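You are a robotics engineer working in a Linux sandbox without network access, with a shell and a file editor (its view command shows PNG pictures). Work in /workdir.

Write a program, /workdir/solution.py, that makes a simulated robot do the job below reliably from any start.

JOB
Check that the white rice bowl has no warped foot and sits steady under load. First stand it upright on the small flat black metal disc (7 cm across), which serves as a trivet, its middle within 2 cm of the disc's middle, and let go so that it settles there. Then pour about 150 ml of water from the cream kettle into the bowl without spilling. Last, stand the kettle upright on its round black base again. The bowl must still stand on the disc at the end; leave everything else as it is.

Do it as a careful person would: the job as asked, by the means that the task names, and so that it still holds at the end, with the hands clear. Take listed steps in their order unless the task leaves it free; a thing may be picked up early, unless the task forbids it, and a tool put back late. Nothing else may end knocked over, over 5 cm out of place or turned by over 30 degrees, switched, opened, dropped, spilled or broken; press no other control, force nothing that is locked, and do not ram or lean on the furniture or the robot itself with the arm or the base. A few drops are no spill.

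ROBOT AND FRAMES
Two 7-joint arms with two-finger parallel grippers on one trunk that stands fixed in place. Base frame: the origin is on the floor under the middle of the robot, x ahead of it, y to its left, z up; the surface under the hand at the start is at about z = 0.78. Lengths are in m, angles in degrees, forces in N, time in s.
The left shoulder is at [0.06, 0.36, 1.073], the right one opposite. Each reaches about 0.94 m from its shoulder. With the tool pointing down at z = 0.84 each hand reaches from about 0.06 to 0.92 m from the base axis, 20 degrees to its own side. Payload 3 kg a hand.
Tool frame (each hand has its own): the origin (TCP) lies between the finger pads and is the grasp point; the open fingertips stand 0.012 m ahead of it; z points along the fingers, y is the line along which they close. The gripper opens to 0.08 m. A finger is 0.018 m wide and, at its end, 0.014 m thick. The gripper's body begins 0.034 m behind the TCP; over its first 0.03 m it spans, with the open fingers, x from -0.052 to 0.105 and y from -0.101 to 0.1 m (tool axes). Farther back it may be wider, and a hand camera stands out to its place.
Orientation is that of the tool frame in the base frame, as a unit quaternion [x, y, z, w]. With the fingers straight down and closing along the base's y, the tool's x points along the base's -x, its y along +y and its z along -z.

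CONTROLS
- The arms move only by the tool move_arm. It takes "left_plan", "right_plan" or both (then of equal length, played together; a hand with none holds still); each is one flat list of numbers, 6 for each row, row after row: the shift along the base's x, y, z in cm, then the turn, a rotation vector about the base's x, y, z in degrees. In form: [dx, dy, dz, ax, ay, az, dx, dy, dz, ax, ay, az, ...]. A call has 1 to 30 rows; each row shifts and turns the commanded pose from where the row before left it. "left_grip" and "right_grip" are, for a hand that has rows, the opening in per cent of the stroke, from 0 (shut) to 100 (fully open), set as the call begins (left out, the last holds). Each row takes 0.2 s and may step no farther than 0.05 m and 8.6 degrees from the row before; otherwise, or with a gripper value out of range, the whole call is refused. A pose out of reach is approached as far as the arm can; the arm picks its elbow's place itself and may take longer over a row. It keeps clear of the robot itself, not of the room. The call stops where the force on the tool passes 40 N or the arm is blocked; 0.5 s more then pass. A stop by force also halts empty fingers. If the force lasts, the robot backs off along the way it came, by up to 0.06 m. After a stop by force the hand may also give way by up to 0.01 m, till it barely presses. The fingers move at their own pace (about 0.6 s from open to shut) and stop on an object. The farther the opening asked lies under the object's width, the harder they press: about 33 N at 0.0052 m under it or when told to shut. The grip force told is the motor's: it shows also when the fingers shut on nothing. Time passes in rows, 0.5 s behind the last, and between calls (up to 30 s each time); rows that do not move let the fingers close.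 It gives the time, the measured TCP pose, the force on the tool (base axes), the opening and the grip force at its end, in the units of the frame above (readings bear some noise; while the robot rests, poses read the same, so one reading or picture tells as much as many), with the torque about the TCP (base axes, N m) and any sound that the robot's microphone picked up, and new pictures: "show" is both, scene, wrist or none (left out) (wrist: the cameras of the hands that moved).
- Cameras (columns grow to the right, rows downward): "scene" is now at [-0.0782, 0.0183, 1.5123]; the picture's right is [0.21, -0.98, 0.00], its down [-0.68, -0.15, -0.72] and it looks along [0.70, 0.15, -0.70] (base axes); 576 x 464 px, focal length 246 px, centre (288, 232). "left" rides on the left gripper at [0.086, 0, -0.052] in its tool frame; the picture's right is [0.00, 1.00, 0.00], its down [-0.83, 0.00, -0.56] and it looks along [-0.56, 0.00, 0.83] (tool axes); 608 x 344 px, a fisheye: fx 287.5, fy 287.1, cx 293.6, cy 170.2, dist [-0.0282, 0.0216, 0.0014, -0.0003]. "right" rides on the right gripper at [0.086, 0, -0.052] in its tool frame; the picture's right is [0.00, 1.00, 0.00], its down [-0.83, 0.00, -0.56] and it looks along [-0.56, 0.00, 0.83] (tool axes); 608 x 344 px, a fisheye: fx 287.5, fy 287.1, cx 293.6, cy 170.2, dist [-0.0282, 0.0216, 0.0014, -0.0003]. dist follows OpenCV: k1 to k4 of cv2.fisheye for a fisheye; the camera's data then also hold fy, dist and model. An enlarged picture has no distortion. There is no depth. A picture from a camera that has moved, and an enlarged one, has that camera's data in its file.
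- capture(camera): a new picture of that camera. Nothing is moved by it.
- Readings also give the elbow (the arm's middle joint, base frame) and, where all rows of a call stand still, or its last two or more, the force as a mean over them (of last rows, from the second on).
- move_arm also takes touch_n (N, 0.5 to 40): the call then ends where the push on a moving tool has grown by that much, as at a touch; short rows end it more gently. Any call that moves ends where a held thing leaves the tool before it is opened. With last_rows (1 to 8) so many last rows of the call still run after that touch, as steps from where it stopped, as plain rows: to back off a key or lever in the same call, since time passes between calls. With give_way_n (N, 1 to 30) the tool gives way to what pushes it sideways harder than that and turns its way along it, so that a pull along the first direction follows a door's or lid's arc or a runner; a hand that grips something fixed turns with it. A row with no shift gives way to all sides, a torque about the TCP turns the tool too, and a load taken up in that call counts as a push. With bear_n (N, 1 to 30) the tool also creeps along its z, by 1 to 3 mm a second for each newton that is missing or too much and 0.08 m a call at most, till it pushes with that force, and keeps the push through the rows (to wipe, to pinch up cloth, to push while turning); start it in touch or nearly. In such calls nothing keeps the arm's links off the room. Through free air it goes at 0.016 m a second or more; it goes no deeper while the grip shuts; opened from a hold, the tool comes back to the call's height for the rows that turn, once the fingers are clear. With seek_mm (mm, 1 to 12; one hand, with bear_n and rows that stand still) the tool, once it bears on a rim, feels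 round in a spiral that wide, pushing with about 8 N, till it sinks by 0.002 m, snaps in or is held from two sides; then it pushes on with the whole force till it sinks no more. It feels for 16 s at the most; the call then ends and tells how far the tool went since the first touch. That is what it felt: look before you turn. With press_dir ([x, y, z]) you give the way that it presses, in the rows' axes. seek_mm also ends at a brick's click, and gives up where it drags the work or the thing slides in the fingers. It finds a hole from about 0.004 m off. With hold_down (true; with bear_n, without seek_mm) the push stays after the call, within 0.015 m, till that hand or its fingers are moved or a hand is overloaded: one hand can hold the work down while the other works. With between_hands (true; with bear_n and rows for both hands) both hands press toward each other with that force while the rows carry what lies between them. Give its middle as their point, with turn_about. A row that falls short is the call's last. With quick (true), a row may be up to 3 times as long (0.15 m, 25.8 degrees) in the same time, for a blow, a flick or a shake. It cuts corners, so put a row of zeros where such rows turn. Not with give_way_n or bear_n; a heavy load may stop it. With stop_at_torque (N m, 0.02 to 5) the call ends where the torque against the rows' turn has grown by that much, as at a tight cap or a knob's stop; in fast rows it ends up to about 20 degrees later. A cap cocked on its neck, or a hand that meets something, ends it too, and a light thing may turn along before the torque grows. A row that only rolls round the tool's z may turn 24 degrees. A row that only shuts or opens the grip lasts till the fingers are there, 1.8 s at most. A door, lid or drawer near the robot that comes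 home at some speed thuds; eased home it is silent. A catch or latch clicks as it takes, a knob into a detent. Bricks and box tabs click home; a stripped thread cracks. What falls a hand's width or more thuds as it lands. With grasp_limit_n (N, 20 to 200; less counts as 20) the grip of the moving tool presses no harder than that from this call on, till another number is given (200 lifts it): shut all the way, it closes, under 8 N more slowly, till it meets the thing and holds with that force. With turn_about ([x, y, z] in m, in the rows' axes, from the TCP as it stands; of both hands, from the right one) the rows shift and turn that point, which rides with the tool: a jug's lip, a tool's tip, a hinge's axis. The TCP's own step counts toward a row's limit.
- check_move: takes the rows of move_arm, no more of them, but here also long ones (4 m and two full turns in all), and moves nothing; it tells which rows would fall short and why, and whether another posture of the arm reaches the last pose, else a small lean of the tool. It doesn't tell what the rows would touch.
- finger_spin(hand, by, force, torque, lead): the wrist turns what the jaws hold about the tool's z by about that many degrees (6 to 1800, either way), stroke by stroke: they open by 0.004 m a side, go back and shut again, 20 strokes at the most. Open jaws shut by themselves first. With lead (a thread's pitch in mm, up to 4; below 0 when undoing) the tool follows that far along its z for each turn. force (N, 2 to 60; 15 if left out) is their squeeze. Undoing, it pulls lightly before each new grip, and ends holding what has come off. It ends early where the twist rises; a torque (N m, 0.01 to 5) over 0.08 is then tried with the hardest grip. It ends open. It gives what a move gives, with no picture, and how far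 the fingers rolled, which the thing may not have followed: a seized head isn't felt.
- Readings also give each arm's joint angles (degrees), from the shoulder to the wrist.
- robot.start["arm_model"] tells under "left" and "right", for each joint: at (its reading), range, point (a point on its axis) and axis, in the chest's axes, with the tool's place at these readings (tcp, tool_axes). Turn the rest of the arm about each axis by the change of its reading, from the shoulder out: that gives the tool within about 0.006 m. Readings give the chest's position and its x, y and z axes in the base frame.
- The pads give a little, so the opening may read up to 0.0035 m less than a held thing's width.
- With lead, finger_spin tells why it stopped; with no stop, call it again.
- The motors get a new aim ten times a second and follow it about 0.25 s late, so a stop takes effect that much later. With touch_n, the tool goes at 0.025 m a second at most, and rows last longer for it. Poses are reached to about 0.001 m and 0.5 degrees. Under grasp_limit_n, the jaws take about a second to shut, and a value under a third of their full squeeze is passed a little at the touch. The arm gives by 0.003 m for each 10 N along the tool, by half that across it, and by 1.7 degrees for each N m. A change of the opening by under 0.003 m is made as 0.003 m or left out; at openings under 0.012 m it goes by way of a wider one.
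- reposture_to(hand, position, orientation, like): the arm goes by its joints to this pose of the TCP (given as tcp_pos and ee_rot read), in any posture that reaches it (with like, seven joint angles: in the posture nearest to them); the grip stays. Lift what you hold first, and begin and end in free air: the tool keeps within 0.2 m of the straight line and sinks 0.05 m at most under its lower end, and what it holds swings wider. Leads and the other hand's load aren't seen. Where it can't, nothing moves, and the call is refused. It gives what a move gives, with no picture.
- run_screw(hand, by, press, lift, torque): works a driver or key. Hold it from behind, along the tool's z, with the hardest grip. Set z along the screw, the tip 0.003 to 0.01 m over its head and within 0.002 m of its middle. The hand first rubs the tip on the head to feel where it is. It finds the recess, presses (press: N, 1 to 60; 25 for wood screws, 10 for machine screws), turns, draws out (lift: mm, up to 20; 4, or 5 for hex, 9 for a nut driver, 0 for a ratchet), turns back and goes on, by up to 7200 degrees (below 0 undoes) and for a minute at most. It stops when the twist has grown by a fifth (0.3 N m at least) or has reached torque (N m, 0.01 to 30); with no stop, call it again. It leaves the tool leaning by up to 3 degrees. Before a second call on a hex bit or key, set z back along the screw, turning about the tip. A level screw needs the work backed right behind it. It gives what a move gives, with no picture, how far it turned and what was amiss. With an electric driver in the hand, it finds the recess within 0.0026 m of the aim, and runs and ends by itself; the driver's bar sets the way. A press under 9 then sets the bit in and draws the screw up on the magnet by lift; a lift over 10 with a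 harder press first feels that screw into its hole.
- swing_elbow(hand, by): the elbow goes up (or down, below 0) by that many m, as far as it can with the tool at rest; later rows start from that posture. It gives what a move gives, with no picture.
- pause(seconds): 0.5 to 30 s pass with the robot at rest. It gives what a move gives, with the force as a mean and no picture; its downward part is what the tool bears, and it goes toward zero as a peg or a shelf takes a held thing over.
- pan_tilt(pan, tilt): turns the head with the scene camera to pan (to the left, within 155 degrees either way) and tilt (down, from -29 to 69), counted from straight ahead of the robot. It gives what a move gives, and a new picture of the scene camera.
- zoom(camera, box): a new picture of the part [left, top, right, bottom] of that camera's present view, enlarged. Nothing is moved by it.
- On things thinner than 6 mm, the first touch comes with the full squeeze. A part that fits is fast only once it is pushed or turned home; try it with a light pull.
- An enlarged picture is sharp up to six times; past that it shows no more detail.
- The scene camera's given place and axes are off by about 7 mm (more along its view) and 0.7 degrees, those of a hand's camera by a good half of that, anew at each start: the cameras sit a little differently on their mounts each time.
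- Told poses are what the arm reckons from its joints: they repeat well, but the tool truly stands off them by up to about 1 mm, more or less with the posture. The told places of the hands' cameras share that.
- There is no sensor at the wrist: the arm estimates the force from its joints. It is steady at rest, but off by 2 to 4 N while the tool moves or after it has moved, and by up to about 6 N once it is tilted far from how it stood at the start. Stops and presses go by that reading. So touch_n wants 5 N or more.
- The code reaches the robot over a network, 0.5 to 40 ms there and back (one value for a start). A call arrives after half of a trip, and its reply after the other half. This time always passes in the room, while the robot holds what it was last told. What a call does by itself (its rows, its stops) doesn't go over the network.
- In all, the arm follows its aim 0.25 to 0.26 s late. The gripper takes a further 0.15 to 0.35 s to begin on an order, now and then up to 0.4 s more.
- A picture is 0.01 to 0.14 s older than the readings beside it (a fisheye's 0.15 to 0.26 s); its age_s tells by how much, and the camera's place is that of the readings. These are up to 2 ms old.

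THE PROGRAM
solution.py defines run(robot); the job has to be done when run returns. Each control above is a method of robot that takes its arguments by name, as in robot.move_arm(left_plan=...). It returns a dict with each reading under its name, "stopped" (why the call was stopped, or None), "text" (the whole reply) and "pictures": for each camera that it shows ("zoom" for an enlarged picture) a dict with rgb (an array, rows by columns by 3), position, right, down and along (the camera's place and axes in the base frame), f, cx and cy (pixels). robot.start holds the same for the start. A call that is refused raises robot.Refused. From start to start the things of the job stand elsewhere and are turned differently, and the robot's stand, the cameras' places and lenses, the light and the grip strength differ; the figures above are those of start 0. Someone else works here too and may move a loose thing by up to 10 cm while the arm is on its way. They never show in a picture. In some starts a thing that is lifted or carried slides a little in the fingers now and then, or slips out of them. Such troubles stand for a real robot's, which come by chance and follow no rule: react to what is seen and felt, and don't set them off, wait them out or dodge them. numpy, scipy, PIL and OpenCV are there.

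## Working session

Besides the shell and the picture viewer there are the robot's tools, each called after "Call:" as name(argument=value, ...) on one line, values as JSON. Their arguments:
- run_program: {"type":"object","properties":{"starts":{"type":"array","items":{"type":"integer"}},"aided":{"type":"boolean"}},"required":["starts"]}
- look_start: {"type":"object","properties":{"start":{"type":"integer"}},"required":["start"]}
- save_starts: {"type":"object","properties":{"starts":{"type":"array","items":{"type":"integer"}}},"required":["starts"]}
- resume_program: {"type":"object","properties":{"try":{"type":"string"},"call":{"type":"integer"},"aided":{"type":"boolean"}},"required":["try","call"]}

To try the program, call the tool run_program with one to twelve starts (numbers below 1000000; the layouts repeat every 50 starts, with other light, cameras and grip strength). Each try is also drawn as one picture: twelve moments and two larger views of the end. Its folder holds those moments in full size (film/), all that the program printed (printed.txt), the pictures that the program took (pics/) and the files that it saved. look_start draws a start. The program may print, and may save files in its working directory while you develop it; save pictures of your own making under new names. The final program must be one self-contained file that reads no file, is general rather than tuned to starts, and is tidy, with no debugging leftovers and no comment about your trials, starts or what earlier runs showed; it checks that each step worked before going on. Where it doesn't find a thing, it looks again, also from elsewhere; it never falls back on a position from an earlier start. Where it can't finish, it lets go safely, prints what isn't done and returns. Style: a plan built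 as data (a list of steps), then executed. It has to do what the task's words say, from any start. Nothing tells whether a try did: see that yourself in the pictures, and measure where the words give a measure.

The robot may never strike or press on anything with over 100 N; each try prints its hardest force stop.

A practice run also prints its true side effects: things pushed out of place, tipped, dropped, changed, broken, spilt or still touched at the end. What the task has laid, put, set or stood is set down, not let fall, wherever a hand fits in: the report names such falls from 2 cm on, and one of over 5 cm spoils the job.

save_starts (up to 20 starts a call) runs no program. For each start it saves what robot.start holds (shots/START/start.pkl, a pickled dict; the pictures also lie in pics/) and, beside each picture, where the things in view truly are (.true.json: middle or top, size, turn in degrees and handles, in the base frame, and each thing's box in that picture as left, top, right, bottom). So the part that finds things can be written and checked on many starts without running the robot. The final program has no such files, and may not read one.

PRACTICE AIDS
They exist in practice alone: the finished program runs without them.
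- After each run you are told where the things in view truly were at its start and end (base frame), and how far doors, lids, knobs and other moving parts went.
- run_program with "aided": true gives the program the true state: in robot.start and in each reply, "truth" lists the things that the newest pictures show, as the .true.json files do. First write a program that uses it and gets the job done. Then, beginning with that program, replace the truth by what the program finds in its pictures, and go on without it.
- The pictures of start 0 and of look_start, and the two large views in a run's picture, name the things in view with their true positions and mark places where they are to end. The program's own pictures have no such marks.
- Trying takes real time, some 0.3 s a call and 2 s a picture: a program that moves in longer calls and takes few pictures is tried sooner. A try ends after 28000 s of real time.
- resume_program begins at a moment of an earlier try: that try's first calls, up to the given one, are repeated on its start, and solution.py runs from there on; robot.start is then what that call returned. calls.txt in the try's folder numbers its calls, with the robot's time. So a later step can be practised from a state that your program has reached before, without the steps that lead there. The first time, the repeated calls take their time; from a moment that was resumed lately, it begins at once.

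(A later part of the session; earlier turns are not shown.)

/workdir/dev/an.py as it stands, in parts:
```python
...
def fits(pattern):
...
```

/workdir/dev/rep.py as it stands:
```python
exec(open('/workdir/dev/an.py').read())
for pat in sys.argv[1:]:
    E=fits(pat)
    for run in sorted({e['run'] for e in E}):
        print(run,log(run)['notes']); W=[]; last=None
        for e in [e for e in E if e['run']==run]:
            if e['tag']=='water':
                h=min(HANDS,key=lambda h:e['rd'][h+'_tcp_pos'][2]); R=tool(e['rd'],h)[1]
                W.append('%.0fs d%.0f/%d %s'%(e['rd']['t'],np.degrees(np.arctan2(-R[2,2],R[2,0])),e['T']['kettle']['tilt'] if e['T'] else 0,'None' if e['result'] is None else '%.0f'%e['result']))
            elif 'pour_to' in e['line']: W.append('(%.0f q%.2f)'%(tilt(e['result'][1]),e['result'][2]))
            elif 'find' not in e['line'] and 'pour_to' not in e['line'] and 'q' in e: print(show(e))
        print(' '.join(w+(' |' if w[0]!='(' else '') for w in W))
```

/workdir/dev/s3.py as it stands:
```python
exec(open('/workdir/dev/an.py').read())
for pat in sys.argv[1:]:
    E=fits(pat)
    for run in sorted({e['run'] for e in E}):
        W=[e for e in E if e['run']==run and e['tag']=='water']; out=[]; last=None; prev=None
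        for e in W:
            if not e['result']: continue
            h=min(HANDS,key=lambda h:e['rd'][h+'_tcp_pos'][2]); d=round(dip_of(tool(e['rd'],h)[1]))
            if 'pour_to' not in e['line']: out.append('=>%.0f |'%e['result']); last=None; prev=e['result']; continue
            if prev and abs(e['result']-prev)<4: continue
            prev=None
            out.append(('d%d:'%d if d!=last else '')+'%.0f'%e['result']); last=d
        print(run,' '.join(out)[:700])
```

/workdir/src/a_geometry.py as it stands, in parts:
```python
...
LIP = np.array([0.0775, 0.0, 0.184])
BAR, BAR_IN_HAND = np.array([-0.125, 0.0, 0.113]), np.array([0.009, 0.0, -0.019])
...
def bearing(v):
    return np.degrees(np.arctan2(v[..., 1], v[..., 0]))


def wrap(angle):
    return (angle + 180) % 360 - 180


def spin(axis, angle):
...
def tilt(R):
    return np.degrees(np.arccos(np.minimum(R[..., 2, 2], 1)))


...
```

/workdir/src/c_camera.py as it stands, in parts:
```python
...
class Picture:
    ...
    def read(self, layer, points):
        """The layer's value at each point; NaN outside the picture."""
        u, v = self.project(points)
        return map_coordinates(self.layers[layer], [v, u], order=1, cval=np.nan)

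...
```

Call:
run_program(starts=[127,128,129,130,131,132,134,135,136,138,139], aided=true)

```text
start 127: the program ran to its end; ended at 334 s after 239 calls; force stops 0; side effects: none; picture: runs/036_start127/film.png
truly, at the start (base frame, m): rice bowl middle [0.493, 0.231, 0.812], turned -63.0 degrees; burner cap middle [0.462, 0.415, 0.788], turned 170.0 degrees; kettle middle [0.79, -0.172, 0.894], turned -90.0 degrees; kettle lid middle [0.791, -0.144, 0.995], turned to -0.0 degrees (shut 0.0, open 82.0); microwave power dial middle [0.59, 0.597, 0.974], turned to 180.0 degrees (shut 0.0, open 180.0); kettle switch middle [0.693, -0.196, 0.818], turned to -0.0 degrees (shut 0.0, open 14.0); microwave timer dial middle [0.59, 0.597, 0.877], turned to -0.0 degrees (shut 0.0, open 300.0); sponge middle [0.53, -0.25, 0.795]; mug middle [0.713, 0.343, 0.828], turned -80.0 degrees; urn lid middle [0.691, -0.51, 1.187], turned -90.0 degrees; kettle base middle [0.79, -0.141, 0.791], turned -90.0 degrees; urn tap lever middle [0.535, -0.51, 0.953], turned to 0.0 degrees (shut 0.0, open 60.0)
truly, at the end (base frame, m): rice bowl middle [0.457, 0.411, 0.828], turned -32.0 degrees; burner cap middle [0.462, 0.415, 0.788], turned 170.0 degrees; kettle middle [0.761, -0.135, 0.894], turned 164.0 degrees; urn lid middle [0.691, -0.51, 1.187], turned -90.0 degrees; urn tap lever middle [0.535, -0.51, 0.953], turned to 0.0 degrees (shut 0.0, open 60.0); microwave power dial middle [0.59, 0.597, 0.974], turned to 180.0 degrees (shut 0.0, open 180.0)
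truly, parts that move: kettle lid turns from 0 (shut) to 82 (open) degrees: -0 at the start, -0 to 1.8 on the way, -0 at the end; microwave power dial turns from 0 (shut) to 180 (open) degrees: 180 at the start, 180 to 180 on the way, 180 at the end; kettle switch turns from 0 (shut) to 14 (open) degrees: -0 at the start, -0 to -0 on the way, 0 at the end; microwave timer dial turns from 0 (shut) to 300 (open) degrees: -0 at the start, -0 to -0 on the way, -0 at the end; urn tap lever turns from 0 (shut) to 60 (open) degrees: 0 at the start, 0 to 0 on the way, 0 at the end; lunch box lid turns from 0 (shut) to 105 (open) degrees: -0 at the start, -0 to -0 on the way, -0 at the end; tea table left drawer slides from 0 (shut) to 320 (open) mm: -0 at the start, -0 to -0 on the way, -0 at the end; urn heat dial turns from 180 (shut) to 0 (open) degrees: 180 at the start, 180 to 180 on the way, 180 at the end
seat touch [-3.6]; Done: the bowl stands on the disc with about 147 ml, the kettle on its base.
end t 333.1 calls 239

start 128: the program ran to its end; ended at 297 s after 193 calls; force stops 0; side effects: none; picture: runs/036_start128/film.png
truly, at the start (base frame, m): rice bowl middle [0.592, 0.143, 0.812], turned -30.0 degrees; burner cap middle [0.373, 0.376, 0.788], turned 177.0 degrees; kettle middle [0.79, -0.203, 0.894], turned -90.0 degrees; kettle lid middle [0.791, -0.175, 0.995], turned to -0.0 degrees (shut 0.0, open 82.0); kettle switch middle [0.693, -0.227, 0.818], turned to -0.0 degrees (shut 0.0, open 14.0); microwave power dial middle [0.59, 0.547, 0.974], turned to 180.0 degrees (shut 0.0, open 180.0); kettle base middle [0.79, -0.172, 0.791], turned -90.0 degrees; sponge middle [0.53, -0.3, 0.795]; mug middle [0.713, 0.312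, 0.828], turned -80.0 degrees; microwave timer dial middle [0.59, 0.547, 0.877], turned to -0.0 degrees (shut 0.0, open 300.0); mug middle [0.851, 0.061, 0.828], turned -86.0 degrees; urn lid middle [0.691, -0.56, 1.187], turned -90.0 degrees
truly, at the end (base frame, m): rice bowl middle [0.372, 0.379, 0.828], turned -15.0 degrees; burner cap middle [0.373, 0.376, 0.788], turned 177.0 degrees; kettle middle [0.763, -0.164, 0.894], turned 163.0 degrees; urn lid middle [0.691, -0.56, 1.187], turned -90.0 degrees; urn tap lever middle [0.535, -0.56, 0.953], turned to 0.0 degrees (shut 0.0, open 60.0); microwave power dial middle [0.59, 0.547, 0.974], turned to 180.0 degrees (shut 0.0, open 180.0)
truly, parts that move: kettle lid turns from 0 (shut) to 82 (open) degrees: -0 at the start, -0 to 2.5 on the way, -0 at the end; kettle switch turns from 0 (shut) to 14 (open) degrees: -0 at the start, -0 to -0 on the way, 0 at the end; microwave power dial turns from 0 (shut) to 180 (open) degrees: 180 at the start, 180 to 180 on the way, 180 at the end; microwave timer dial turns from 0 (shut) to 300 (open) degrees: -0 at the start, -0 to -0 on the way, -0 at the end; urn tap lever turns from 0 (shut) to 60 (open) degrees: 0 at the start, 0 to 0 on the way, 0 at the end; lunch box lid turns from 0 (shut) to 105 (open) degrees: -0 at the start, -0 to -0 on the way, -0 at the end; tea table left drawer slides from 0 (shut) to 320 (open) mm: -0 at the start, -0 to -0 on the way, -0 at the end; urn heat dial turns from 180 (shut) to 0 (open) degrees: 180 at the start, 180 to 180 on the way, 180 at the end
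seat touch [1.4]; Done: the bowl stands on the disc with about 141 ml, the kettle on its base.
end t 296.9 calls 193

start 129: the program ran to its end; ended at 361 s after 249 calls; force stops 0; side effects: none; picture: runs/036_start129/film.png
truly, at the start (base frame, m): rice bowl middle [0.684, 0.088, 0.812], turned -152.0 degrees; burner cap middle [0.481, 0.176, 0.788], turned 133.0 degrees; kettle middle [0.84, -0.212, 0.894], turned -90.0 degrees; mug middle [0.763, 0.303, 0.828], turned -80.0 degrees; microwave power dial middle [0.64, 0.547, 0.974], turned to 180.0 degrees (shut 0.0, open 180.0); sponge middle [0.58, -0.3, 0.795]; mug middle [0.896, 0.178, 0.828], turned -103.0 degrees; kettle lid middle [0.841, -0.184, 0.995], turned to -0.0 degrees (shut 0.0, open 82.0); microwave timer dial middle [0.64, 0.547, 0.877], turned to -0.0 degrees (shut 0.0, open 300.0); mug middle [0.899, 0.302, 0.828], turned -92.0 degrees; kettle switch middle [0.743, -0.236, 0.818], turned to -0.0 degrees (shut 0.0, open 14.0); mug middle [0.901, 0.052, 0.828], turned -86.0 degrees; urn tap lever middle [0.585, -0.56, 0.953], turned to 0.0 degrees (shut 0.0, open 60.0); urn heat dial middle [0.632, -0.5, 0.831], turned to 180.0 degrees (shut 180.0, open 0.0)
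truly, at the end (base frame, m): rice bowl middle [0.479, 0.176, 0.828], turned 170.0 degrees; burner cap middle [0.481, 0.176, 0.788], turned 133.0 degrees; kettle middle [0.824, -0.153, 0.894], turned 123.0 degrees; urn tap lever middle [0.585, -0.56, 0.953], turned to 0.0 degrees (shut 0.0, open 60.0); urn lid middle [0.741, -0.56, 1.187], turned -90.0 degrees; microwave power dial middle [0.64, 0.547, 0.974], turned to 180.0 degrees (shut 0.0, open 180.0)
truly, parts that move: microwave power dial turns from 0 (shut) to 180 (open) degrees: 180 at the start, 180 to 180 on the way, 180 at the end; kettle lid turns from 0 (shut) to 82 (open) degrees: -0 at the start, -0 to 3.3 on the way, -0 at the end; microwave timer dial turns from 0 (shut) to 300 (open) degrees: -0 at the start, -0 to -0 on the way, -0 at the end; kettle switch turns from 0 (shut) to 14 (open) degrees: -0 at the start, -0 to -0 on the way, 0 at the end; urn tap lever turns from 0 (shut) to 60 (open) degrees: 0 at the start, 0 to 0 on the way, 0 at the end; urn heat dial turns from 180 (shut) to 0 (open) degrees: 180 at the start, 180 to 180 on the way, 180 at the end; lunch box lid turns from 0 (shut) to 105 (open) degrees: -0 at the start, -0 to -0 on the way, -0 at the end
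MOVED rice bowl [0.684, 0.088, 0.812] [0.744, 0.086, 0.812] call 13 t 20.3 [0.12 0.88]
MOVED rice bowl [0.744, 0.086, 0.812] [0.757, 0.085, 0.812] call 14 t 21.2 [0.13 0.88]
Could not pick up the bowl: the bowl is not where it should be.
seat touch [-1.3]; Done: the bowl stands on the disc with about 146 ml, the kettle on its base.
end t 360.9 calls 249

start 130: the program ran to its end; ended at 273 s after 166 calls; force stops 0; side effects: none; picture: runs/036_start130/film.png
truly, at the start (base frame, m): rice bowl middle [0.636, 0.19, 0.812], turned 66.0 degrees; burner cap middle [0.412, 0.055, 0.788], turned -90.0 degrees; kettle middle [0.84, -0.123, 0.894], turned -90.0 degrees; urn lid middle [0.691, -0.51, 1.187], turned -90.0 degrees; urn tap lever middle [0.535, -0.51, 0.953], turned to 0.0 degrees (shut 0.0, open 60.0); kettle lid middle [0.841, -0.095, 0.995], turned to -0.0 degrees (shut 0.0, open 82.0); sponge middle [0.53, -0.25, 0.795]; urn heat dial middle [0.582, -0.45, 0.831], turned to 180.0 degrees (shut 180.0, open 0.0); kettle switch middle [0.743, -0.147, 0.818], turned to -0.0 degrees (shut 0.0, open 14.0); urn middle [0.665, -0.51, 0.975], turned -90.0 degrees; microwave power dial middle [0.59, 0.597, 0.974], turned to 180.0 degrees (shut 0.0, open 180.0); microwave timer dial middle [0.59, 0.597, 0.877], turned to -0.0 degrees (shut 0.0, open 300.0); mug middle [0.763, 0.392, 0.828], turned -80.0 degrees; kettle base middle [0.84, -0.092, 0.791], turned -90.0 degrees
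truly, at the end (base frame, m): rice bowl middle [0.414, 0.053, 0.828], turned 34.0 degrees; burner cap middle [0.412, 0.055, 0.788], turned -90.0 degrees; kettle middle [0.821, -0.069, 0.894], turned 130.0 degrees; urn lid middle [0.691, -0.51, 1.187], turned -90.0 degrees; urn tap lever middle [0.535, -0.51, 0.953], turned to 0.0 degrees (shut 0.0, open 60.0); microwave power dial middle [0.59, 0.597, 0.974], turned to 180.0 degrees (shut 0.0, open 180.0)
truly, parts that move: urn tap lever turns from 0 (shut) to 60 (open) degrees: 0 at the start, 0 to 0 on the way, 0 at the end; kettle lid turns from 0 (shut) to 82 (open) degrees: -0 at the start, -0 to 2.5 on the way, -0 at the end; urn heat dial turns from 180 (shut) to 0 (open) degrees: 180 at the start, 180 to 180 on the way, 180 at the end; kettle switch turns from 0 (shut) to 14 (open) degrees: -0 at the start, -0 to -0 on the way, 0 at the end; microwave power dial turns from 0 (shut) to 180 (open) degrees: 180 at the start, 180 to 180 on the way, 180 at the end; microwave timer dial turns from 0 (shut) to 300 (open) degrees: -0 at the start, -0 to -0 on the way, -0 at the end
seat touch [-5.2]; Done: the bowl stands on the disc with about 153 ml, the kettle on its base.
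end t 273.1 calls 166

start 131: the program ran to its end; ended at 260 s after 147 calls; force stops 0; side effects: none; picture: runs/036_start131/film.png
truly, at the start (base frame, m): rice bowl middle [0.666, 0.1, 0.812], turned 76.0 degrees; burner cap middle [0.43, 0.343, 0.788], turned -26.0 degrees; kettle middle [0.79, -0.146, 0.894], turned -90.0 degrees; microwave power dial middle [0.59, 0.497, 0.974], turned to 180.0 degrees (shut 0.0, open 180.0); kettle lid middle [0.791, -0.118, 0.995], turned to -0.0 degrees (shut 0.0, open 82.0); microwave timer dial middle [0.59, 0.497, 0.877], turned to -0.0 degrees (shut 0.0, open 300.0); kettle switch middle [0.693, -0.17, 0.818], turned to -0.0 degrees (shut 0.0, open 14.0); mug middle [0.713, 0.369, 0.828], turned -80.0 degrees; sponge middle [0.53, -0.35, 0.795]; kettle base middle [0.79, -0.115, 0.791], turned -90.0 degrees; mug middle [0.846, 0.244, 0.828], turned -103.0 degrees
truly, at the end (base frame, m): rice bowl middle [0.436, 0.346, 0.828], turned 159.0 degrees; burner cap middle [0.43, 0.343, 0.788], turned -26.0 degrees; kettle middle [0.759, -0.122, 0.894], turned -169.0 degrees; urn lid middle [0.691, -0.61, 1.187], turned -90.0 degrees; urn tap lever middle [0.535, -0.61, 0.953], turned to 0.0 degrees (shut 0.0, open 60.0); microwave power dial middle [0.59, 0.497, 0.974], turned to 180.0 degrees (shut 0.0, open 180.0)
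truly, parts that move: microwave power dial turns from 0 (shut) to 180 (open) degrees: 180 at the start, 180 to 180 on the way, 180 at the end; kettle lid turns from 0 (shut) to 82 (open) degrees: -0 at the start, -0 to 2.2 on the way, -0 at the end; microwave timer dial turns from 0 (shut) to 300 (open) degrees: -0 at the start, -0 to -0 on the way, -0 at the end; kettle switch turns from 0 (shut) to 14 (open) degrees: -0 at the start, -0 to -0 on the way, 0 at the end; urn tap lever turns from 0 (shut) to 60 (open) degrees: 0 at the start, 0 to 0 on the way, 0 at the end; lunch box lid turns from 0 (shut) to 105 (open) degrees: -0 at the start, -0 to -0 on the way, -0 at the end; tea table left drawer slides from 0 (shut) to 320 (open) mm: -0 at the start, -0 to -0 on the way, -0 at the end; urn heat dial turns from 180 (shut) to 0 (open) degrees: 180 at the start, 180 to 180 on the way, 180 at the end
seat touch [-10.9]; Done: the bowl stands on the disc with about 145 ml, the kettle on its base.
end t 259.2 calls 147

start 132: the program ran to its end; ended at 333 s after 237 calls; force stops 0; side effects: none; picture: runs/036_start132/film.png
truly, at the start (base frame, m): rice bowl middle [0.552, 0.025, 0.812], turned -123.0 degrees; burner cap middle [0.352, 0.311, 0.788], turned 147.0 degrees; kettle middle [0.695, -0.223, 0.894], turned -90.0 degrees; kettle lid middle [0.696, -0.195, 0.995], turned to -0.0 degrees (shut 0.0, open 82.0); kettle switch middle [0.598, -0.247, 0.818], turned to -0.0 degrees (shut 0.0, open 14.0); microwave power dial middle [0.59, 0.497, 0.974], turned to 180.0 degrees (shut 0.0, open 180.0); mug middle [0.618, 0.292, 0.828], turned -80.0 degrees; kettle base middle [0.695, -0.192, 0.791], turned -90.0 degrees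; mug middle [0.751, 0.167, 0.828], turned -103.0 degrees; sponge middle [0.53, -0.35, 0.795]; mug middle [0.754, 0.291, 0.828], turned -92.0 degrees; microwave timer dial middle [0.59, 0.497, 0.877], turned to -0.0 degrees (shut 0.0, open 300.0); mug middle [0.756, 0.041, 0.828], turned -86.0 degrees; urn lid middle [0.691, -0.61, 1.187], turned -90.0 degrees
truly, at the end (base frame, m): rice bowl middle [0.356, 0.317, 0.828], turned -59.0 degrees; burner cap middle [0.352, 0.311, 0.788], turned 147.0 degrees; kettle middle [0.665, -0.185, 0.894], turned 165.0 degrees; urn lid middle [0.691, -0.61, 1.187], turned -90.0 degrees; urn tap lever middle [0.535, -0.61, 0.953], turned to 0.0 degrees (shut 0.0, open 60.0); microwave power dial middle [0.59, 0.497, 0.974], turned to 180.0 degrees (shut 0.0, open 180.0)
truly, parts that move: kettle lid turns from 0 (shut) to 82 (open) degrees: -0 at the start, -0 to 2.5 on the way, -0 at the end; kettle switch turns from 0 (shut) to 14 (open) degrees: -0 at the start, -0 to -0 on the way, 0 at the end; microwave power dial turns from 0 (shut) to 180 (open) degrees: 180 at the start, 180 to 180 on the way, 180 at the end; microwave timer dial turns from 0 (shut) to 300 (open) degrees: -0 at the start, -0 to -0 on the way, -0 at the end; urn tap lever turns from 0 (shut) to 60 (open) degrees: 0 at the start, 0 to 0 on the way, 0 at the end; lunch box lid turns from 0 (shut) to 105 (open) degrees: -0 at the start, -0 to -0 on the way, -0 at the end; tea table left drawer slides from 0 (shut) to 320 (open) mm: -0 at the start, -0 to -0 on the way, -0 at the end; urn heat dial turns from 180 (shut) to 0 (open) degrees: 180 at the start, 180 to 180 on the way, 180 at the end
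MOVED rice bowl [0.552, 0.025, 0.812] [0.624, 0.03, 0.812] call 15 t 20.7 [0.74 0.15]
MOVED rice bowl [0.624, 0.03, 0.812] [0.63, 0.031, 0.812] call 16 t 21.6 [0.74 0.16]
Could not pick up the bowl: the bowl is not where it should be.
seat touch [-2.0]; Done: the bowl stands on the disc with about 153 ml, the kettle on its base.
end t 332.4 calls 237

start 134: the program ran to its end; ended at 303 s after 208 calls; force stops 0; side effects: none; picture: runs/036_start134/film.png
truly, at the start (base frame, m): rice bowl middle [0.608, 0.113, 0.812], turned -102.0 degrees; burner cap middle [0.485, 0.384, 0.788], turned 1.0 degrees; kettle middle [0.719, -0.173, 0.894], turned -90.0 degrees; kettle lid middle [0.72, -0.145, 0.995], turned to -0.0 degrees (shut 0.0, open 82.0); kettle switch middle [0.622, -0.197, 0.818], turned to -0.0 degrees (shut 0.0, open 14.0); sponge middle [0.53, -0.3, 0.795]; microwave power dial middle [0.59, 0.547, 0.974], turned to 180.0 degrees (shut 0.0, open 180.0); mug middle [0.642, 0.342, 0.828], turned -80.0 degrees; kettle base middle [0.719, -0.142, 0.791], turned -90.0 degrees; urn tap lever middle [0.535, -0.56, 0.953], turned to 0.0 degrees (shut 0.0, open 60.0); mug middle [0.775, 0.217, 0.828], turned -103.0 degrees; mug middle [0.778, 0.341, 0.828], turned -92.0 degrees; microwave timer dial middle [0.59, 0.547, 0.877], turned to -0.0 degrees (shut 0.0, open 300.0); urn heat dial middle [0.582, -0.5, 0.831], turned to 180.0 degrees (shut 180.0, open 0.0); mug middle [0.78, 0.091, 0.828], turned -86.0 degrees
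truly, at the end (base frame, m): rice bowl middle [0.486, 0.379, 0.828], turned -63.0 degrees; burner cap middle [0.485, 0.384, 0.788], turned 1.0 degrees; kettle middle [0.69, -0.135, 0.894], turned 166.0 degrees; urn lid middle [0.691, -0.56, 1.187], turned -90.0 degrees; urn tap lever middle [0.535, -0.56, 0.953], turned to 0.0 degrees (shut 0.0, open 60.0); microwave power dial middle [0.59, 0.547, 0.974], turned to 180.0 degrees (shut 0.0, open 180.0)
truly, parts that move: kettle lid turns from 0 (shut) to 82 (open) degrees: -0 at the start, -0 to 1.9 on the way, -0 at the end; kettle switch turns from 0 (shut) to 14 (open) degrees: -0 at the start, -0 to -0 on the way, 0 at the end; microwave power dial turns from 0 (shut) to 180 (open) degrees: 180 at the start, 180 to 180 on the way, 180 at the end; urn tap lever turns from 0 (shut) to 60 (open) degrees: 0 at the start, 0 to 0 on the way, 0 at the end; microwave timer dial turns from 0 (shut) to 300 (open) degrees: -0 at the start, -0 to -0 on the way, -0 at the end; urn heat dial turns from 180 (shut) to 0 (open) degrees: 180 at the start, 180 to 180 on the way, 180 at the end; lunch box lid turns from 0 (shut) to 105 (open) degrees: -0 at the start, -0 to -0 on the way, -0 at the end; tea table left drawer slides from 0 (shut) to 320 (open) mm: -0 at the start, -0 to -0 on the way, -0 at the end
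seat touch [-6.9]; Done: the bowl stands on the disc with about 150 ml, the kettle on its base.
end t 302.3 calls 208

start 135: the program ran to its end; ended at 312 s after 190 calls; force stops 0; side effects: none; picture: runs/036_start135/film.png
truly, at the start (base frame, m): rice bowl middle [0.506, 0.062, 0.812], turned 129.0 degrees; burner cap middle [0.356, 0.209, 0.788], turned 77.0 degrees; kettle middle [0.704, -0.173, 0.894], turned -90.0 degrees; kettle lid middle [0.705, -0.145, 0.995], turned to -0.0 degrees (shut 0.0, open 82.0); microwave power dial middle [0.59, 0.547, 0.974], turned to 180.0 degrees (shut 0.0, open 180.0); mug middle [0.627, 0.342, 0.828], turned -80.0 degrees; kettle switch middle [0.607, -0.197, 0.818], turned to -0.0 degrees (shut 0.0, open 14.0); mug middle [0.763, 0.341, 0.828], turned -92.0 degrees; microwave timer dial middle [0.59, 0.547, 0.877], turned to -0.0 degrees (shut 0.0, open 300.0); mug middle [0.76, 0.217, 0.828], turned -103.0 degrees; sponge middle [0.53, -0.3, 0.795]; urn lid middle [0.691, -0.56, 1.187], turned -90.0 degrees; kettle base middle [0.704, -0.142, 0.791], turned -90.0 degrees; urn tap lever middle [0.535, -0.56, 0.953], turned to 0.0 degrees (shut 0.0, open 60.0); mug middle [0.765, 0.091, 0.828], turned -86.0 degrees; urn heat dial middle [0.582, -0.5, 0.831], turned to 180.0 degrees (shut 180.0, open 0.0)
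truly, at the end (base frame, m): rice bowl middle [0.353, 0.201, 0.828], turned 164.0 degrees; burner cap middle [0.356, 0.209, 0.788], turned 77.0 degrees; kettle middle [0.674, -0.135, 0.894], turned 165.0 degrees; urn lid middle [0.691, -0.56, 1.187], turned -90.0 degrees; urn tap lever middle [0.535, -0.56, 0.953], turned to 0.0 degrees (shut 0.0, open 60.0); microwave power dial middle [0.59, 0.547, 0.974], turned to 180.0 degrees (shut 0.0, open 180.0)
truly, parts that move: kettle lid turns from 0 (shut) to 82 (open) degrees: -0 at the start, -0 to 3 on the way, -0 at the end; microwave power dial turns from 0 (shut) to 180 (open) degrees: 180 at the start, 180 to 180 on the way, 180 at the end; kettle switch turns from 0 (shut) to 14 (open) degrees: -0 at the start, -0 to -0 on the way, 0 at the end; microwave timer dial turns from 0 (shut) to 300 (open) degrees: -0 at the start, -0 to -0 on the way, -0 at the end; urn tap lever turns from 0 (shut) to 60 (open) degrees: 0 at the start, 0 to 0 on the way, 0 at the end; urn heat dial turns from 180 (shut) to 0 (open) degrees: 180 at the start, 180 to 180 on the way, 180 at the end
MOVED rice bowl [0.506, 0.062, 0.812] [0.467, 0.123, 0.812] call 13 t 20.0 [0.13 0.81]
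MOVED rice bowl [0.467, 0.123, 0.812] [0.454, 0.142, 0.812] call 14 t 20.9 [0.15 0.82]
Could not pick up the bowl: the bowl is not where it should be.
seat touch [-7.7]; Done: the bowl stands on the disc with about 152 ml, the kettle on its base.
end t 311.4 calls 190

start 136: the program ran to its end; ended at 274 s after 145 calls; force stops 0; side effects: none; picture: runs/036_start136/film.png
truly, at the start (base frame, m): rice bowl middle [0.664, 0.062, 0.812], turned 89.0 degrees; burner cap middle [0.475, 0.294, 0.788], turned -73.0 degrees; kettle middle [0.79, -0.235, 0.894], turned -90.0 degrees; kettle lid middle [0.791, -0.207, 0.995], turned to -0.0 degrees (shut 0.0, open 82.0); kettle switch middle [0.693, -0.259, 0.818], turned to -0.0 degrees (shut 0.0, open 14.0); sponge middle [0.53, -0.3, 0.795]; urn lid middle [0.691, -0.56, 1.187], turned -90.0 degrees; urn tap lever middle [0.535, -0.56, 0.953], turned to 0.0 degrees (shut 0.0, open 60.0); urn heat dial middle [0.582, -0.5, 0.831], turned to 180.0 degrees (shut 180.0, open 0.0); urn middle [0.665, -0.56, 0.975], turned -90.0 degrees; kettle base middle [0.79, -0.204, 0.791], turned -90.0 degrees; mug middle [0.713, 0.28, 0.828], turned -80.0 degrees; microwave power dial middle [0.59, 0.547, 0.974], turned to 180.0 degrees (shut 0.0, open 180.0)
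truly, at the end (base frame, m): rice bowl middle [0.472, 0.291, 0.828], turned 132.0 degrees; burner cap middle [0.475, 0.294, 0.788], turned -73.0 degrees; kettle middle [0.763, -0.197, 0.894], turned 163.0 degrees; urn lid middle [0.691, -0.56, 1.187], turned -90.0 degrees; urn tap lever middle [0.535, -0.56, 0.953], turned to 0.0 degrees (shut 0.0, open 60.0); microwave power dial middle [0.59, 0.547, 0.974], turned to 180.0 degrees (shut 0.0, open 180.0)
truly, parts that move: kettle lid turns from 0 (shut) to 82 (open) degrees: -0 at the start, -0 to 2.1 on the way, -0 at the end; kettle switch turns from 0 (shut) to 14 (open) degrees: -0 at the start, -0 to -0 on the way, 0 at the end; urn tap lever turns from 0 (shut) to 60 (open) degrees: 0 at the start, 0 to 0 on the way, 0 at the end; urn heat dial turns from 180 (shut) to 0 (open) degrees: 180 at the start, 180 to 180 on the way, 180 at the end; microwave power dial turns from 0 (shut) to 180 (open) degrees: 180 at the start, 180 to 180 on the way, 180 at the end; microwave timer dial turns from 0 (shut) to 300 (open) degrees: -0 at the start, -0 to -0 on the way, -0 at the end; microwave door turns from 0 (shut) to 100 (open) degrees: 0 at the start, 0 to 0 on the way, 0 at the end; lunch box lid turns from 0 (shut) to 105 (open) degrees: -0 at the start, -0 to -0 on the way, -0 at the end
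seat touch [-0.3]; Done: the bowl stands on the disc with about 148 ml, the kettle on its base.
end t 273.5 calls 145

start 138: the program ran to its end; ended at 301 s after 177 calls; force stops 0; side effects: none; picture: runs/036_start138/film.png
truly, at the start (base frame, m): rice bowl middle [0.426, 0.221, 0.812], turned -61.0 degrees; burner cap middle [0.373, 0.049, 0.788], turned -93.0 degrees; kettle middle [0.722, -0.173, 0.894], turned -90.0 degrees; kettle lid middle [0.723, -0.145, 0.995], turned to -0.0 degrees (shut 0.0, open 82.0); microwave power dial middle [0.59, 0.547, 0.974], turned to 180.0 degrees (shut 0.0, open 180.0); mug middle [0.645, 0.342, 0.828], turned -80.0 degrees; microwave timer dial middle [0.59, 0.547, 0.877], turned to -0.0 degrees (shut 0.0, open 300.0); urn lid middle [0.691, -0.56, 1.187], turned -90.0 degrees; kettle switch middle [0.625, -0.197, 0.818], turned to -0.0 degrees (shut 0.0, open 14.0); mug middle [0.781, 0.341, 0.828], turned -92.0 degrees; mug middle [0.778, 0.217, 0.828], turned -103.0 degrees; sponge middle [0.53, -0.3, 0.795]; kettle base middle [0.722, -0.142, 0.791], turned -90.0 degrees; urn tap lever middle [0.535, -0.56, 0.953], turned to 0.0 degrees (shut 0.0, open 60.0); mug middle [0.783, 0.091, 0.828], turned -86.0 degrees; urn heat dial middle [0.582, -0.5, 0.831], turned to 180.0 degrees (shut 180.0, open 0.0)
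truly, at the end (base frame, m): rice bowl middle [0.379, 0.048, 0.828], turned -89.0 degrees; burner cap middle [0.373, 0.049, 0.788], turned -93.0 degrees; kettle middle [0.704, -0.117, 0.894], turned 127.0 degrees; urn lid middle [0.691, -0.56, 1.187], turned -90.0 degrees; urn tap lever middle [0.535, -0.56, 0.953], turned to 0.0 degrees (shut 0.0, open 60.0); microwave power dial middle [0.59, 0.547, 0.974], turned to 180.0 degrees (shut 0.0, open 180.0)
truly, parts that move: kettle lid turns from 0 (shut) to 82 (open) degrees: -0 at the start, -0 to 2.1 on the way, -0 at the end; microwave power dial turns from 0 (shut) to 180 (open) degrees: 180 at the start, 180 to 180 on the way, 180 at the end; microwave timer dial turns from 0 (shut) to 300 (open) degrees: -0 at the start, -0 to -0 on the way, -0 at the end; kettle switch turns from 0 (shut) to 14 (open) degrees: -0 at the start, -0 to -0 on the way, 0 at the end; urn tap lever turns from 0 (shut) to 60 (open) degrees: 0 at the start, 0 to 0 on the way, 0 at the end; urn heat dial turns from 180 (shut) to 0 (open) degrees: 180 at the start, 180 to 180 on the way, 180 at the end
MOVED rice bowl [0.426, 0.221, 0.812] [0.501, 0.245, 0.812] call 13 t 21.0 [0.57 0.16]
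Could not pick up the bowl: the bowl is not where it should be.
seat touch [-4.0]; Done: the bowl stands on the disc with about 152 ml, the kettle on its base.
end t 300.6 calls 177

start 139: the program ran to its end; ended at 471 s after 304 calls; force stops 0; side effects: none; picture: runs/036_start139/film.png
truly, at the start (base frame, m): rice bowl middle [0.682, 0.033, 0.812], turned 170.0 degrees; burner cap middle [0.439, 0.163, 0.788], turned 18.0 degrees; kettle middle [0.79, -0.261, 0.894], turned -90.0 degrees; kettle lid middle [0.791, -0.233, 0.995], turned to -0.0 degrees (shut 0.0, open 82.0); mug middle [0.713, 0.254, 0.828], turned -80.0 degrees; microwave power dial middle [0.59, 0.547, 0.974], turned to 180.0 degrees (shut 0.0, open 180.0); sponge middle [0.53, -0.3, 0.795]; urn lid middle [0.691, -0.56, 1.187], turned -90.0 degrees; kettle switch middle [0.693, -0.285, 0.818], turned to -0.0 degrees (shut 0.0, open 14.0); urn tap lever middle [0.535, -0.56, 0.953], turned to 0.0 degrees (shut 0.0, open 60.0); microwave timer dial middle [0.59, 0.547, 0.877], turned to -0.0 degrees (shut 0.0, open 300.0); mug middle [0.849, 0.253, 0.828], turned -92.0 degrees; mug middle [0.846, 0.129, 0.828], turned -103.0 degrees; urn heat dial middle [0.582, -0.5, 0.831], turned to 180.0 degrees (shut 180.0, open 0.0)
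truly, at the end (base frame, m): rice bowl middle [0.441, 0.165, 0.828], turned -164.0 degrees; burner cap middle [0.439, 0.163, 0.788], turned 18.0 degrees; kettle middle [0.783, -0.208, 0.894], turned 129.0 degrees; urn lid middle [0.691, -0.56, 1.187], turned -90.0 degrees; urn tap lever middle [0.535, -0.56, 0.953], turned to 0.0 degrees (shut 0.0, open 60.0); microwave power dial middle [0.59, 0.547, 0.974], turned to 180.0 degrees (shut 0.0, open 180.0)
truly, parts that move: kettle lid turns from 0 (shut) to 82 (open) degrees: -0 at the start, -0 to 3.2 on the way, -0 at the end; microwave power dial turns from 0 (shut) to 180 (open) degrees: 180 at the start, 180 to 180 on the way, 180 at the end; kettle switch turns from 0 (shut) to 14 (open) degrees: -0 at the start, -0 to -0 on the way, 0 at the end; urn tap lever turns from 0 (shut) to 60 (open) degrees: 0 at the start, 0 to 0 on the way, 0 at the end; microwave timer dial turns from 0 (shut) to 300 (open) degrees: -0 at the start, -0 to -0 on the way, -0 at the end; urn heat dial turns from 180 (shut) to 0 (open) degrees: 180 at the start, 180 to 180 on the way, 180 at the end; lunch box lid turns from 0 (shut) to 105 (open) degrees: -0 at the start, -0 to -0 on the way, -0 at the end; microwave door turns from 0 (shut) to 100 (open) degrees: 0 at the start, 0 to 0 on the way, 0 at the end
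MOVED rice bowl [0.682, 0.033, 0.812] [0.739, 0.05, 0.812] call 13 t 20.2 [0.14 0.85]
Could not pick up the bowl: the bowl is not where it should be.
seat touch [-1.4]; Done: the bowl stands on the disc with about 168 ml, the kettle on its base.
end t 470.6 calls 304
```

```bash
cd /workdir && export OMP_NUM_THREADS=1 && python dev/s2.py 036 | grep -v "pick_bowl.*q0.[01]" | cut -c1-220; python dev/s3.py 036_start139 036_start128 035_start117; python dev/rep.py 036_start139 | grep "stroke\|turn_k" | cut -c1-900
```

```text
036_start127 bowl 6mm/3° kettle 4mm/0° z0.894 onset d81/76 131,132,132,134 d92 => 123 ; 152,152,159,161 d93 => 147 | b:l k:l-15 t:r-38 k:l-15 kq0.40
    036 127 44 carry_kettle/kettle_foot kettle H n6 q0.47 err    1   -9   -8   tilt 22.5/28 yaw -0.3
    036 127 45 carry_kettle/kettle_foot kettle H n6 q0.47 err    1   -9   -8   tilt 22.5/28 yaw -0.2
    036 127 46 carry_kettle/kettle_foot kettle H n6 q0.47 err    1   -8   -8   tilt 22.5/28 yaw 0.3
    036 127 47 carry_kettle/tip         kettle H n3 q0.49 err    1   -5   -7   tilt 38.6/43 yaw 3.7
036_start128 bowl 3mm/5° kettle 4mm/0° z0.894 onset d81/77 125,131,132,140 d93 => 141 | b:r k:l-17 t:r-38 k:l-16 kq0.33
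036_start129 bowl 2mm/3° kettle 2mm/0° z0.894 onset d84/77 125,127,131,134 d95 => 121 ; 155,157,157,161 d96 => 146 | b:l b:l k:l-57 t:r-38 t:r-10 k:l-56 kq0.34
    036 129 52 lift_kettle              base   z n3 q0.40 err   -3   -2    0   tilt  0.0/0
036_start130 bowl 3mm/3° kettle 2mm/0° z0.894 onset d90/81 125,122,127,144 d93 => 153 | b:l k:l-50 t:r-38 k:l-49 kq0.38
036_start131 bowl 7mm/3° kettle 0mm/0° z0.894 onset d85/78 104,107,109,125 d90 => 145 | b:l k:l9 t:r-38 k:l9 kq0.44
036_start132 bowl 7mm/5° kettle 1mm/0° z0.894 onset d81/76 111,118,124,133 d94 => 124 ; 154,156,160,164 d95 => 153 | b:r b:r k:l-16 t:r-38 k:l-16 kq0.38
    036 132 23 place_bowl/over_disc     bowl   H n4 q0.24 err   -4    2    4   tilt  1.7/1
    036 132 24 place_bowl/over_disc     bowl   H n4 q0.22 err   -3    1    3   tilt  2.8/1
036_start134 bowl 5mm/5° kettle 2mm/0° z0.894 onset d78/74 125,126,130,138 d90 => 126 ; 144,152,156,161 d91 => 150 | b:r k:l-15 t:r-38 k:l-15 kq0.40
036_start135 bowl 9mm/3° kettle 1mm/0° z0.894 onset d84/77 122,126,127,133 d97 => 152 | b:l b:l k:l-17 t:r-38 k:l-15 kq0.38
    036 135 21 place_bowl/over_disc     bowl   H n4 q0.25 err    4    5   -2   tilt  5.4/3
036_start136 bowl 4mm/5° kettle 2mm/0° z0.894 onset d93/81 38,78,104,121 d95 => 148 | b:l k:l-21 t:r-38 k:l-19 kq0.36
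    036 136 42 lift_kettle/kettle_foot  kettle H n6 q0.59 err    1   -1   11   tilt  3.5/0 yaw 0.1
    036 136 43 lift_kettle/kettle_foot  kettle H n6 q0.59 err    1   -2   11   tilt  3.4/0 yaw 0.1
036_start138 bowl 6mm/2° kettle 1mm/0° z0.894 onset d85/78 116,120,120,129 d91 => 152 | b:r b:l k:l-54 t:r-38 k:l-56 kq0.40
    036 138 49 lift_kettle              base   z n3 q0.38 err    2    1    0   tilt  0.0/0
036_start139 bowl 3mm/3° kettle 2mm/0° z0.894 onset d80/77 127,127,129,133 d93 => 124 ; 157,156,158,164 d94 => 168 | b:l b:l k:l-56 t:r-38 t:r-38 t:r-31 k:l-51 kq0.33
    036 139 136 pour/kettle_foot         kettle H n6 q0.39 err   -4  -34   11   tilt 77.7/71 yaw -7.1
    036 139 137 pour/kettle_foot         kettle H n6 q0.39 err   -4  -34   12   tilt 77.7/71 yaw -7.1
    036 139 138 pour/kettle_foot         kettle H n6 q0.39 err   -4  -34   11   tilt 77.7/71 yaw -7.1
    036 139 169 pour/kettle_foot         kettle H n6 q0.38 err   -3  -40   10   tilt 82.3/74 yaw -6.7
    036 139 170 pour/kettle_foot         kettle H n6 q0.38 err   -3  -40   10   tilt 82.3/74 yaw -6.7
    036 139 171 pour/kettle_foot         kettle H n6 q0.37 err   -3  -39   10   tilt 82.1/74 yaw -5.4
036_start139 d80:45 d82:57 64 d84:72 76 d85:82 84 d86:85 87 d88:87 89 d89:90 91 92 108 109 d90:122 120 123 123 d91:125 125 d92:127 127 d93:129 133 =>124 | d81:140 125 d83:125 d87:124 d90:124 d91:124 123 d92:143 150 150 149 d93:152 157 156 157 156 158 d94:164 =>168 |
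036_start128 d81:28 d83:52 64 74 79 d85:81 85 d86:88 87 d87:87 84 d88:85 89 d89:90 90 d90:94 107 119 120 121 121 d91:122 122 122 111 d92:111 123 123 d93:125 131 132 140 =>141 |
035_start117 d68:25 d70:30 34 d72:48 57 d74:49 49 d76:49 48 d78:59 63 d80:72 d79:83 d81:91 111 124 =>117 | d80:129 131 d81:133 142 145 151 153 158 159 161 =>149 |
036_start139 [(0, 'clear_view', 0.0), (2, 'survey', 6.6), (6, 'pick_bowl', 7.8), (10, 'bowl_route', 'left', [-90.0, 34.02, 62.87, 0.05]), (18, 'clear_view', 31.6), (18, 'survey', 31.6), (22, 'pick_bowl', 32.6), (26, 'bowl_route', 'left', [-90.0, 28.38, 55.12, -0.01]), (33, 'place_bowl', 53.2), (45, 'survey', 73.9), (48, 'check_bowl', 75.3), (48, 'plan_pouring', 75.3), (50, 'kettle_route', 'left', [-55.57, 0.32, 0.21, 1.33, -84.36, 46.46, 0.65, 0.09, 1.29, -58.46, -28.59]), (50, 'turn_kettle', 75.3), (52, 'twist_route', 'right', [-38.0, -13.6, 81.52]), (89, 'twist_route', 'right', [-38.0, -22.86, 81.14]), (126, 'twist_route', 'right', [-31.2, -39.68, 81.66]), (145, 'survey', 296.1), (148, 'lift_kettle', 297.1), (149, 'kettle_route', 'left', [-51.36, 0.3, 0.25, 1.34, -71.9, 21.73, 0.48, 0.16, 1.28, -71.61, -22.52]), (162, 'carry_kettle', 333.9), (165, 'pour', 346.0), (287, 'return_kettle',
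036 139 33 le/stroke/look_at_kettle kettle H n2 q0.62 err   -0   -1    0   tilt  0.0/0 yaw -0.3
036 139 34 le/stroke/look_at_kettle kettle H n3 q0.72 err   -2   -1    0   tilt  0.0/0 yaw 0.1
036 139 35 le/stroke/look_at_kettle kettle H n2 q0.65 err   -1   -1    0   tilt  0.0/0 yaw 0.1
036 139 36 le/stroke/look_at_kettle kettle H n3 q0.74 err   -1   -1    0   tilt  0.0/0 yaw -0.5
036 139 37 le/stroke/look_at_kettle kettle H n2 q0.65 err   -1   -0    0   tilt  0.0/0 yaw -0.5
036 139 38 le/stroke/look_at_kettle kettle H n3 q0.75 err   -2   -1    0   tilt  0.0/0 yaw 0.2
036 139 39 le/stroke/look_at_kettle kettle H n2 q0.66 err   -0   -0    0   tilt  0.0/0 yaw 0.2
036 139 40 le/stroke/look_at_kettle kettle H n3 q0.76 err   -1   -1    0   tilt  0.0/0 yaw -0.1
036 139 42 le/stroke/look_at_kettle kettle H n2 q0.64 err   -0   -0    0   tilt  0.0/0 yaw -0.2
036 139 43 le/stroke/look_at_kettle kettle H n3 q0.74 err   -1   -0    0   tilt  0.0/0 yaw -0.5
036 139 44 le/stroke/look_at_kettle kettle H n2 q0.58 err    0    0    0   tilt  0.0/0 yaw -0.5
036 139 45 le/stroke/look_at_kettle kettle H n3 q0.71 err   -1   -1    0   tilt  0.0/0 yaw -0.2
036 139 46 le/stroke/look_at_kettle kettle H n2 q0.41 err    0    0    0   tilt  0.0/0 yaw -0.2
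036 139 47 le/stroke/look_at_kettle kettle H n3 q0.58 err   -1   -0    0   tilt  0.0/0 yaw -0.6
036 139 48 le/stroke/look_at_kettle kettle H n2 q0.41 err   -1    1    0   tilt  0.0/0 yaw -0.6
036 139 49 le/stroke/look_at_kettle kettle H n3 q0.59 err   -1    2    0   tilt  0.0/0 yaw -1.4
036 139 51 le/stroke/look_at_kettle kettle H n2 q0.48 err    0    1    0   tilt  0.0/0 yaw -0.3
036 139 52 le/stroke/look_at_kettle kettle H n3 q0.57 err   -0    3    0   tilt  0.0/0 yaw -1.6
036 139 53 le/stroke/look_at_kettle kettle H n2 q0.61 err    2    3    0   tilt  0.0/0 yaw -1.6
036 139 54 le/stroke/look_at_kettle kettle H n3 q0.56 err   -0    4    0   tilt  0.0/0 yaw -1.7
036 139 173 return_kettle            base   z n3 q0.63 err    2    4    0   tilt  0.0/0
036 139 181 return_kettle            base   H n2 q0.45 err    2   -1    0   tilt  0.0/0
```

```bash
cd /workdir && export OMP_NUM_THREADS=1 && cat > dev/k2.py <<'E'
exec(open('/workdir/dev/an.py').read())
CEN=np.array([-0.031,0,0.098])
def true_pose(t,R0):
    # least change of R0 that agrees with centre, handle and tilt
    from scipy.optimize import least_squares
    c,h=np.array(t['centre']),np.array(t['handles'][0])
    def res(x):
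        R=Rotation.from_rotvec(x).as_matrix()@R0
        return [*(1000*(R@(CEN-BAR)-(c-h))),2*(tilt(R)-t['tilt']),1*wrap(bearing(R[:,0])-t['yaw']-180)*np.cos(np.radians(t['tilt']))*2]
    R=Rotation.from_rotvec(least_squares(res,np.zeros(3)).x).as_matrix()@R0
    return h-R@BAR,R
if __name__=='__main__':
  for pat in sys.argv[1:]:
    E=fits(pat)
    for run in sorted({e['run'] for e in E}):
        R=[e for e in E if e['run']==run and e['tag']=='kettle' and e['line'].startswith('pour')]
        Q=[];Fu=[];L=[]
        for e in R:
            p,Rr=true_pose(e['T']['kettle'],e['result'][1]); lip=p+Rr@LIP
            err=e['result'][0]+e['result'][1]@LIP-lip
            (Fu if 'kettle_foot' in e['line'] else Q).append(np.linalg.norm(err))
            if e['T']['kettle']['tilt']>=73:
                b=np.array(e['T']['rice bowl']['centre']); yaw=bearing(Rr[:,2]); L.append([*((lip-b)@spin(2,yaw))[:2],lip[2]-b[2]-0.0315])
        L=np.array(L)*1000
        print(run[9:],'quick med %.0f max %.0f'%(1000*np.median(Q),1000*np.max(Q)),'full',np.round(1000*np.array(Fu[::3])),'lip along %.0f..%.0f side %.0f..%.0f over rim %.0f..%.0f'%tuple(np.stack([L.min(0),L.max(0)],1).ravel()))
E
python dev/k2.py 034 035 036
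```

```text
105 quick med 4 max 9 full [6. 7.] lip along -29..-22 side -10..6 over rim 42..50
109 quick med 3 max 7 full [3.] lip along -23..-15 side -3..6 over rim 44..52
110 quick med 5 max 9 full [6. 4.] lip along -32..-14 side -9..11 over rim 44..52
118 quick med 6 max 9 full [6. 5.] lip along -32..-23 side -8..4 over rim 41..48
121 quick med 9 max 16 full [11. 34.] lip along -30..-8 side -14..5 over rim 43..56
111 quick med 3 max 6 full [5.] lip along -29..-21 side -11..-2 over rim 43..48
112 quick med 6 max 14 full [2. 7.] lip along -28..-21 side -14..10 over rim 40..50
114 quick med 4 max 7 full [3.] lip along -21..-15 side -12..1 over rim 42..49
115 quick med 5 max 11 full [2. 5.] lip along -31..-18 side -10..2 over rim 43..54
116 quick med 4 max 7 full [3.] lip along -30..-21 side -8..3 over rim 42..49
117 quick med 3 max 35 full [4. 1.] lip along -32..-27 side -11..-0 over rim 42..49
119 quick med 5 max 10 full [4.] lip along -26..-17 side -6..4 over rim 46..55
120 quick med 4 max 8 full [9.] lip along -25..-13 side -4..5 over rim 47..51
122 quick med 5 max 11 full [6.] lip along -23..-11 side -3..4 over rim 46..55
123 quick med 4 max 10 full [8.] lip along -27..-13 side -11..2 over rim 44..53
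124 quick med 4 max 25 full [7.] lip along -23..-19 side -3..3 over rim 42..49
127 quick med 5 max 14 full [6. 5.] lip along -27..-15 side -8..8 over rim 43..52
128 quick med 4 max 12 full [4.] lip along -28..-18 side -1..6 over rim 41..51
129 quick med 5 max 13 full [ 4. 13.] lip along -24..-13 side -3..4 over rim 42..54
130 quick med 4 max 7 full [8.] lip along -30..-16 side -9..0 over rim 45..53
131 quick med 5 max 9 full [2.] lip along -23..-15 side 1..6 over rim 44..50
132 quick med 7 max 12 full [2. 2.] lip along -25..-13 side -10..3 over rim 44..53
134 quick med 3 max 5 full [2. 4.] lip along -27..-18 side -2..7 over rim 40..48
135 quick med 5 max 9 full [10.] lip along -26..-13 side -4..6 over rim 44..54
136 quick med 6 max 14 full [3.] lip along -23..-10 side -1..5 over rim 46..55
138 quick med 4 max 9 full [4.] lip along -28..-17 side -3..6 over rim 41..50
139 quick med 6 max 15 full [14. 15.] lip along -40..-15 side -10..-0 over rim 40..54
```

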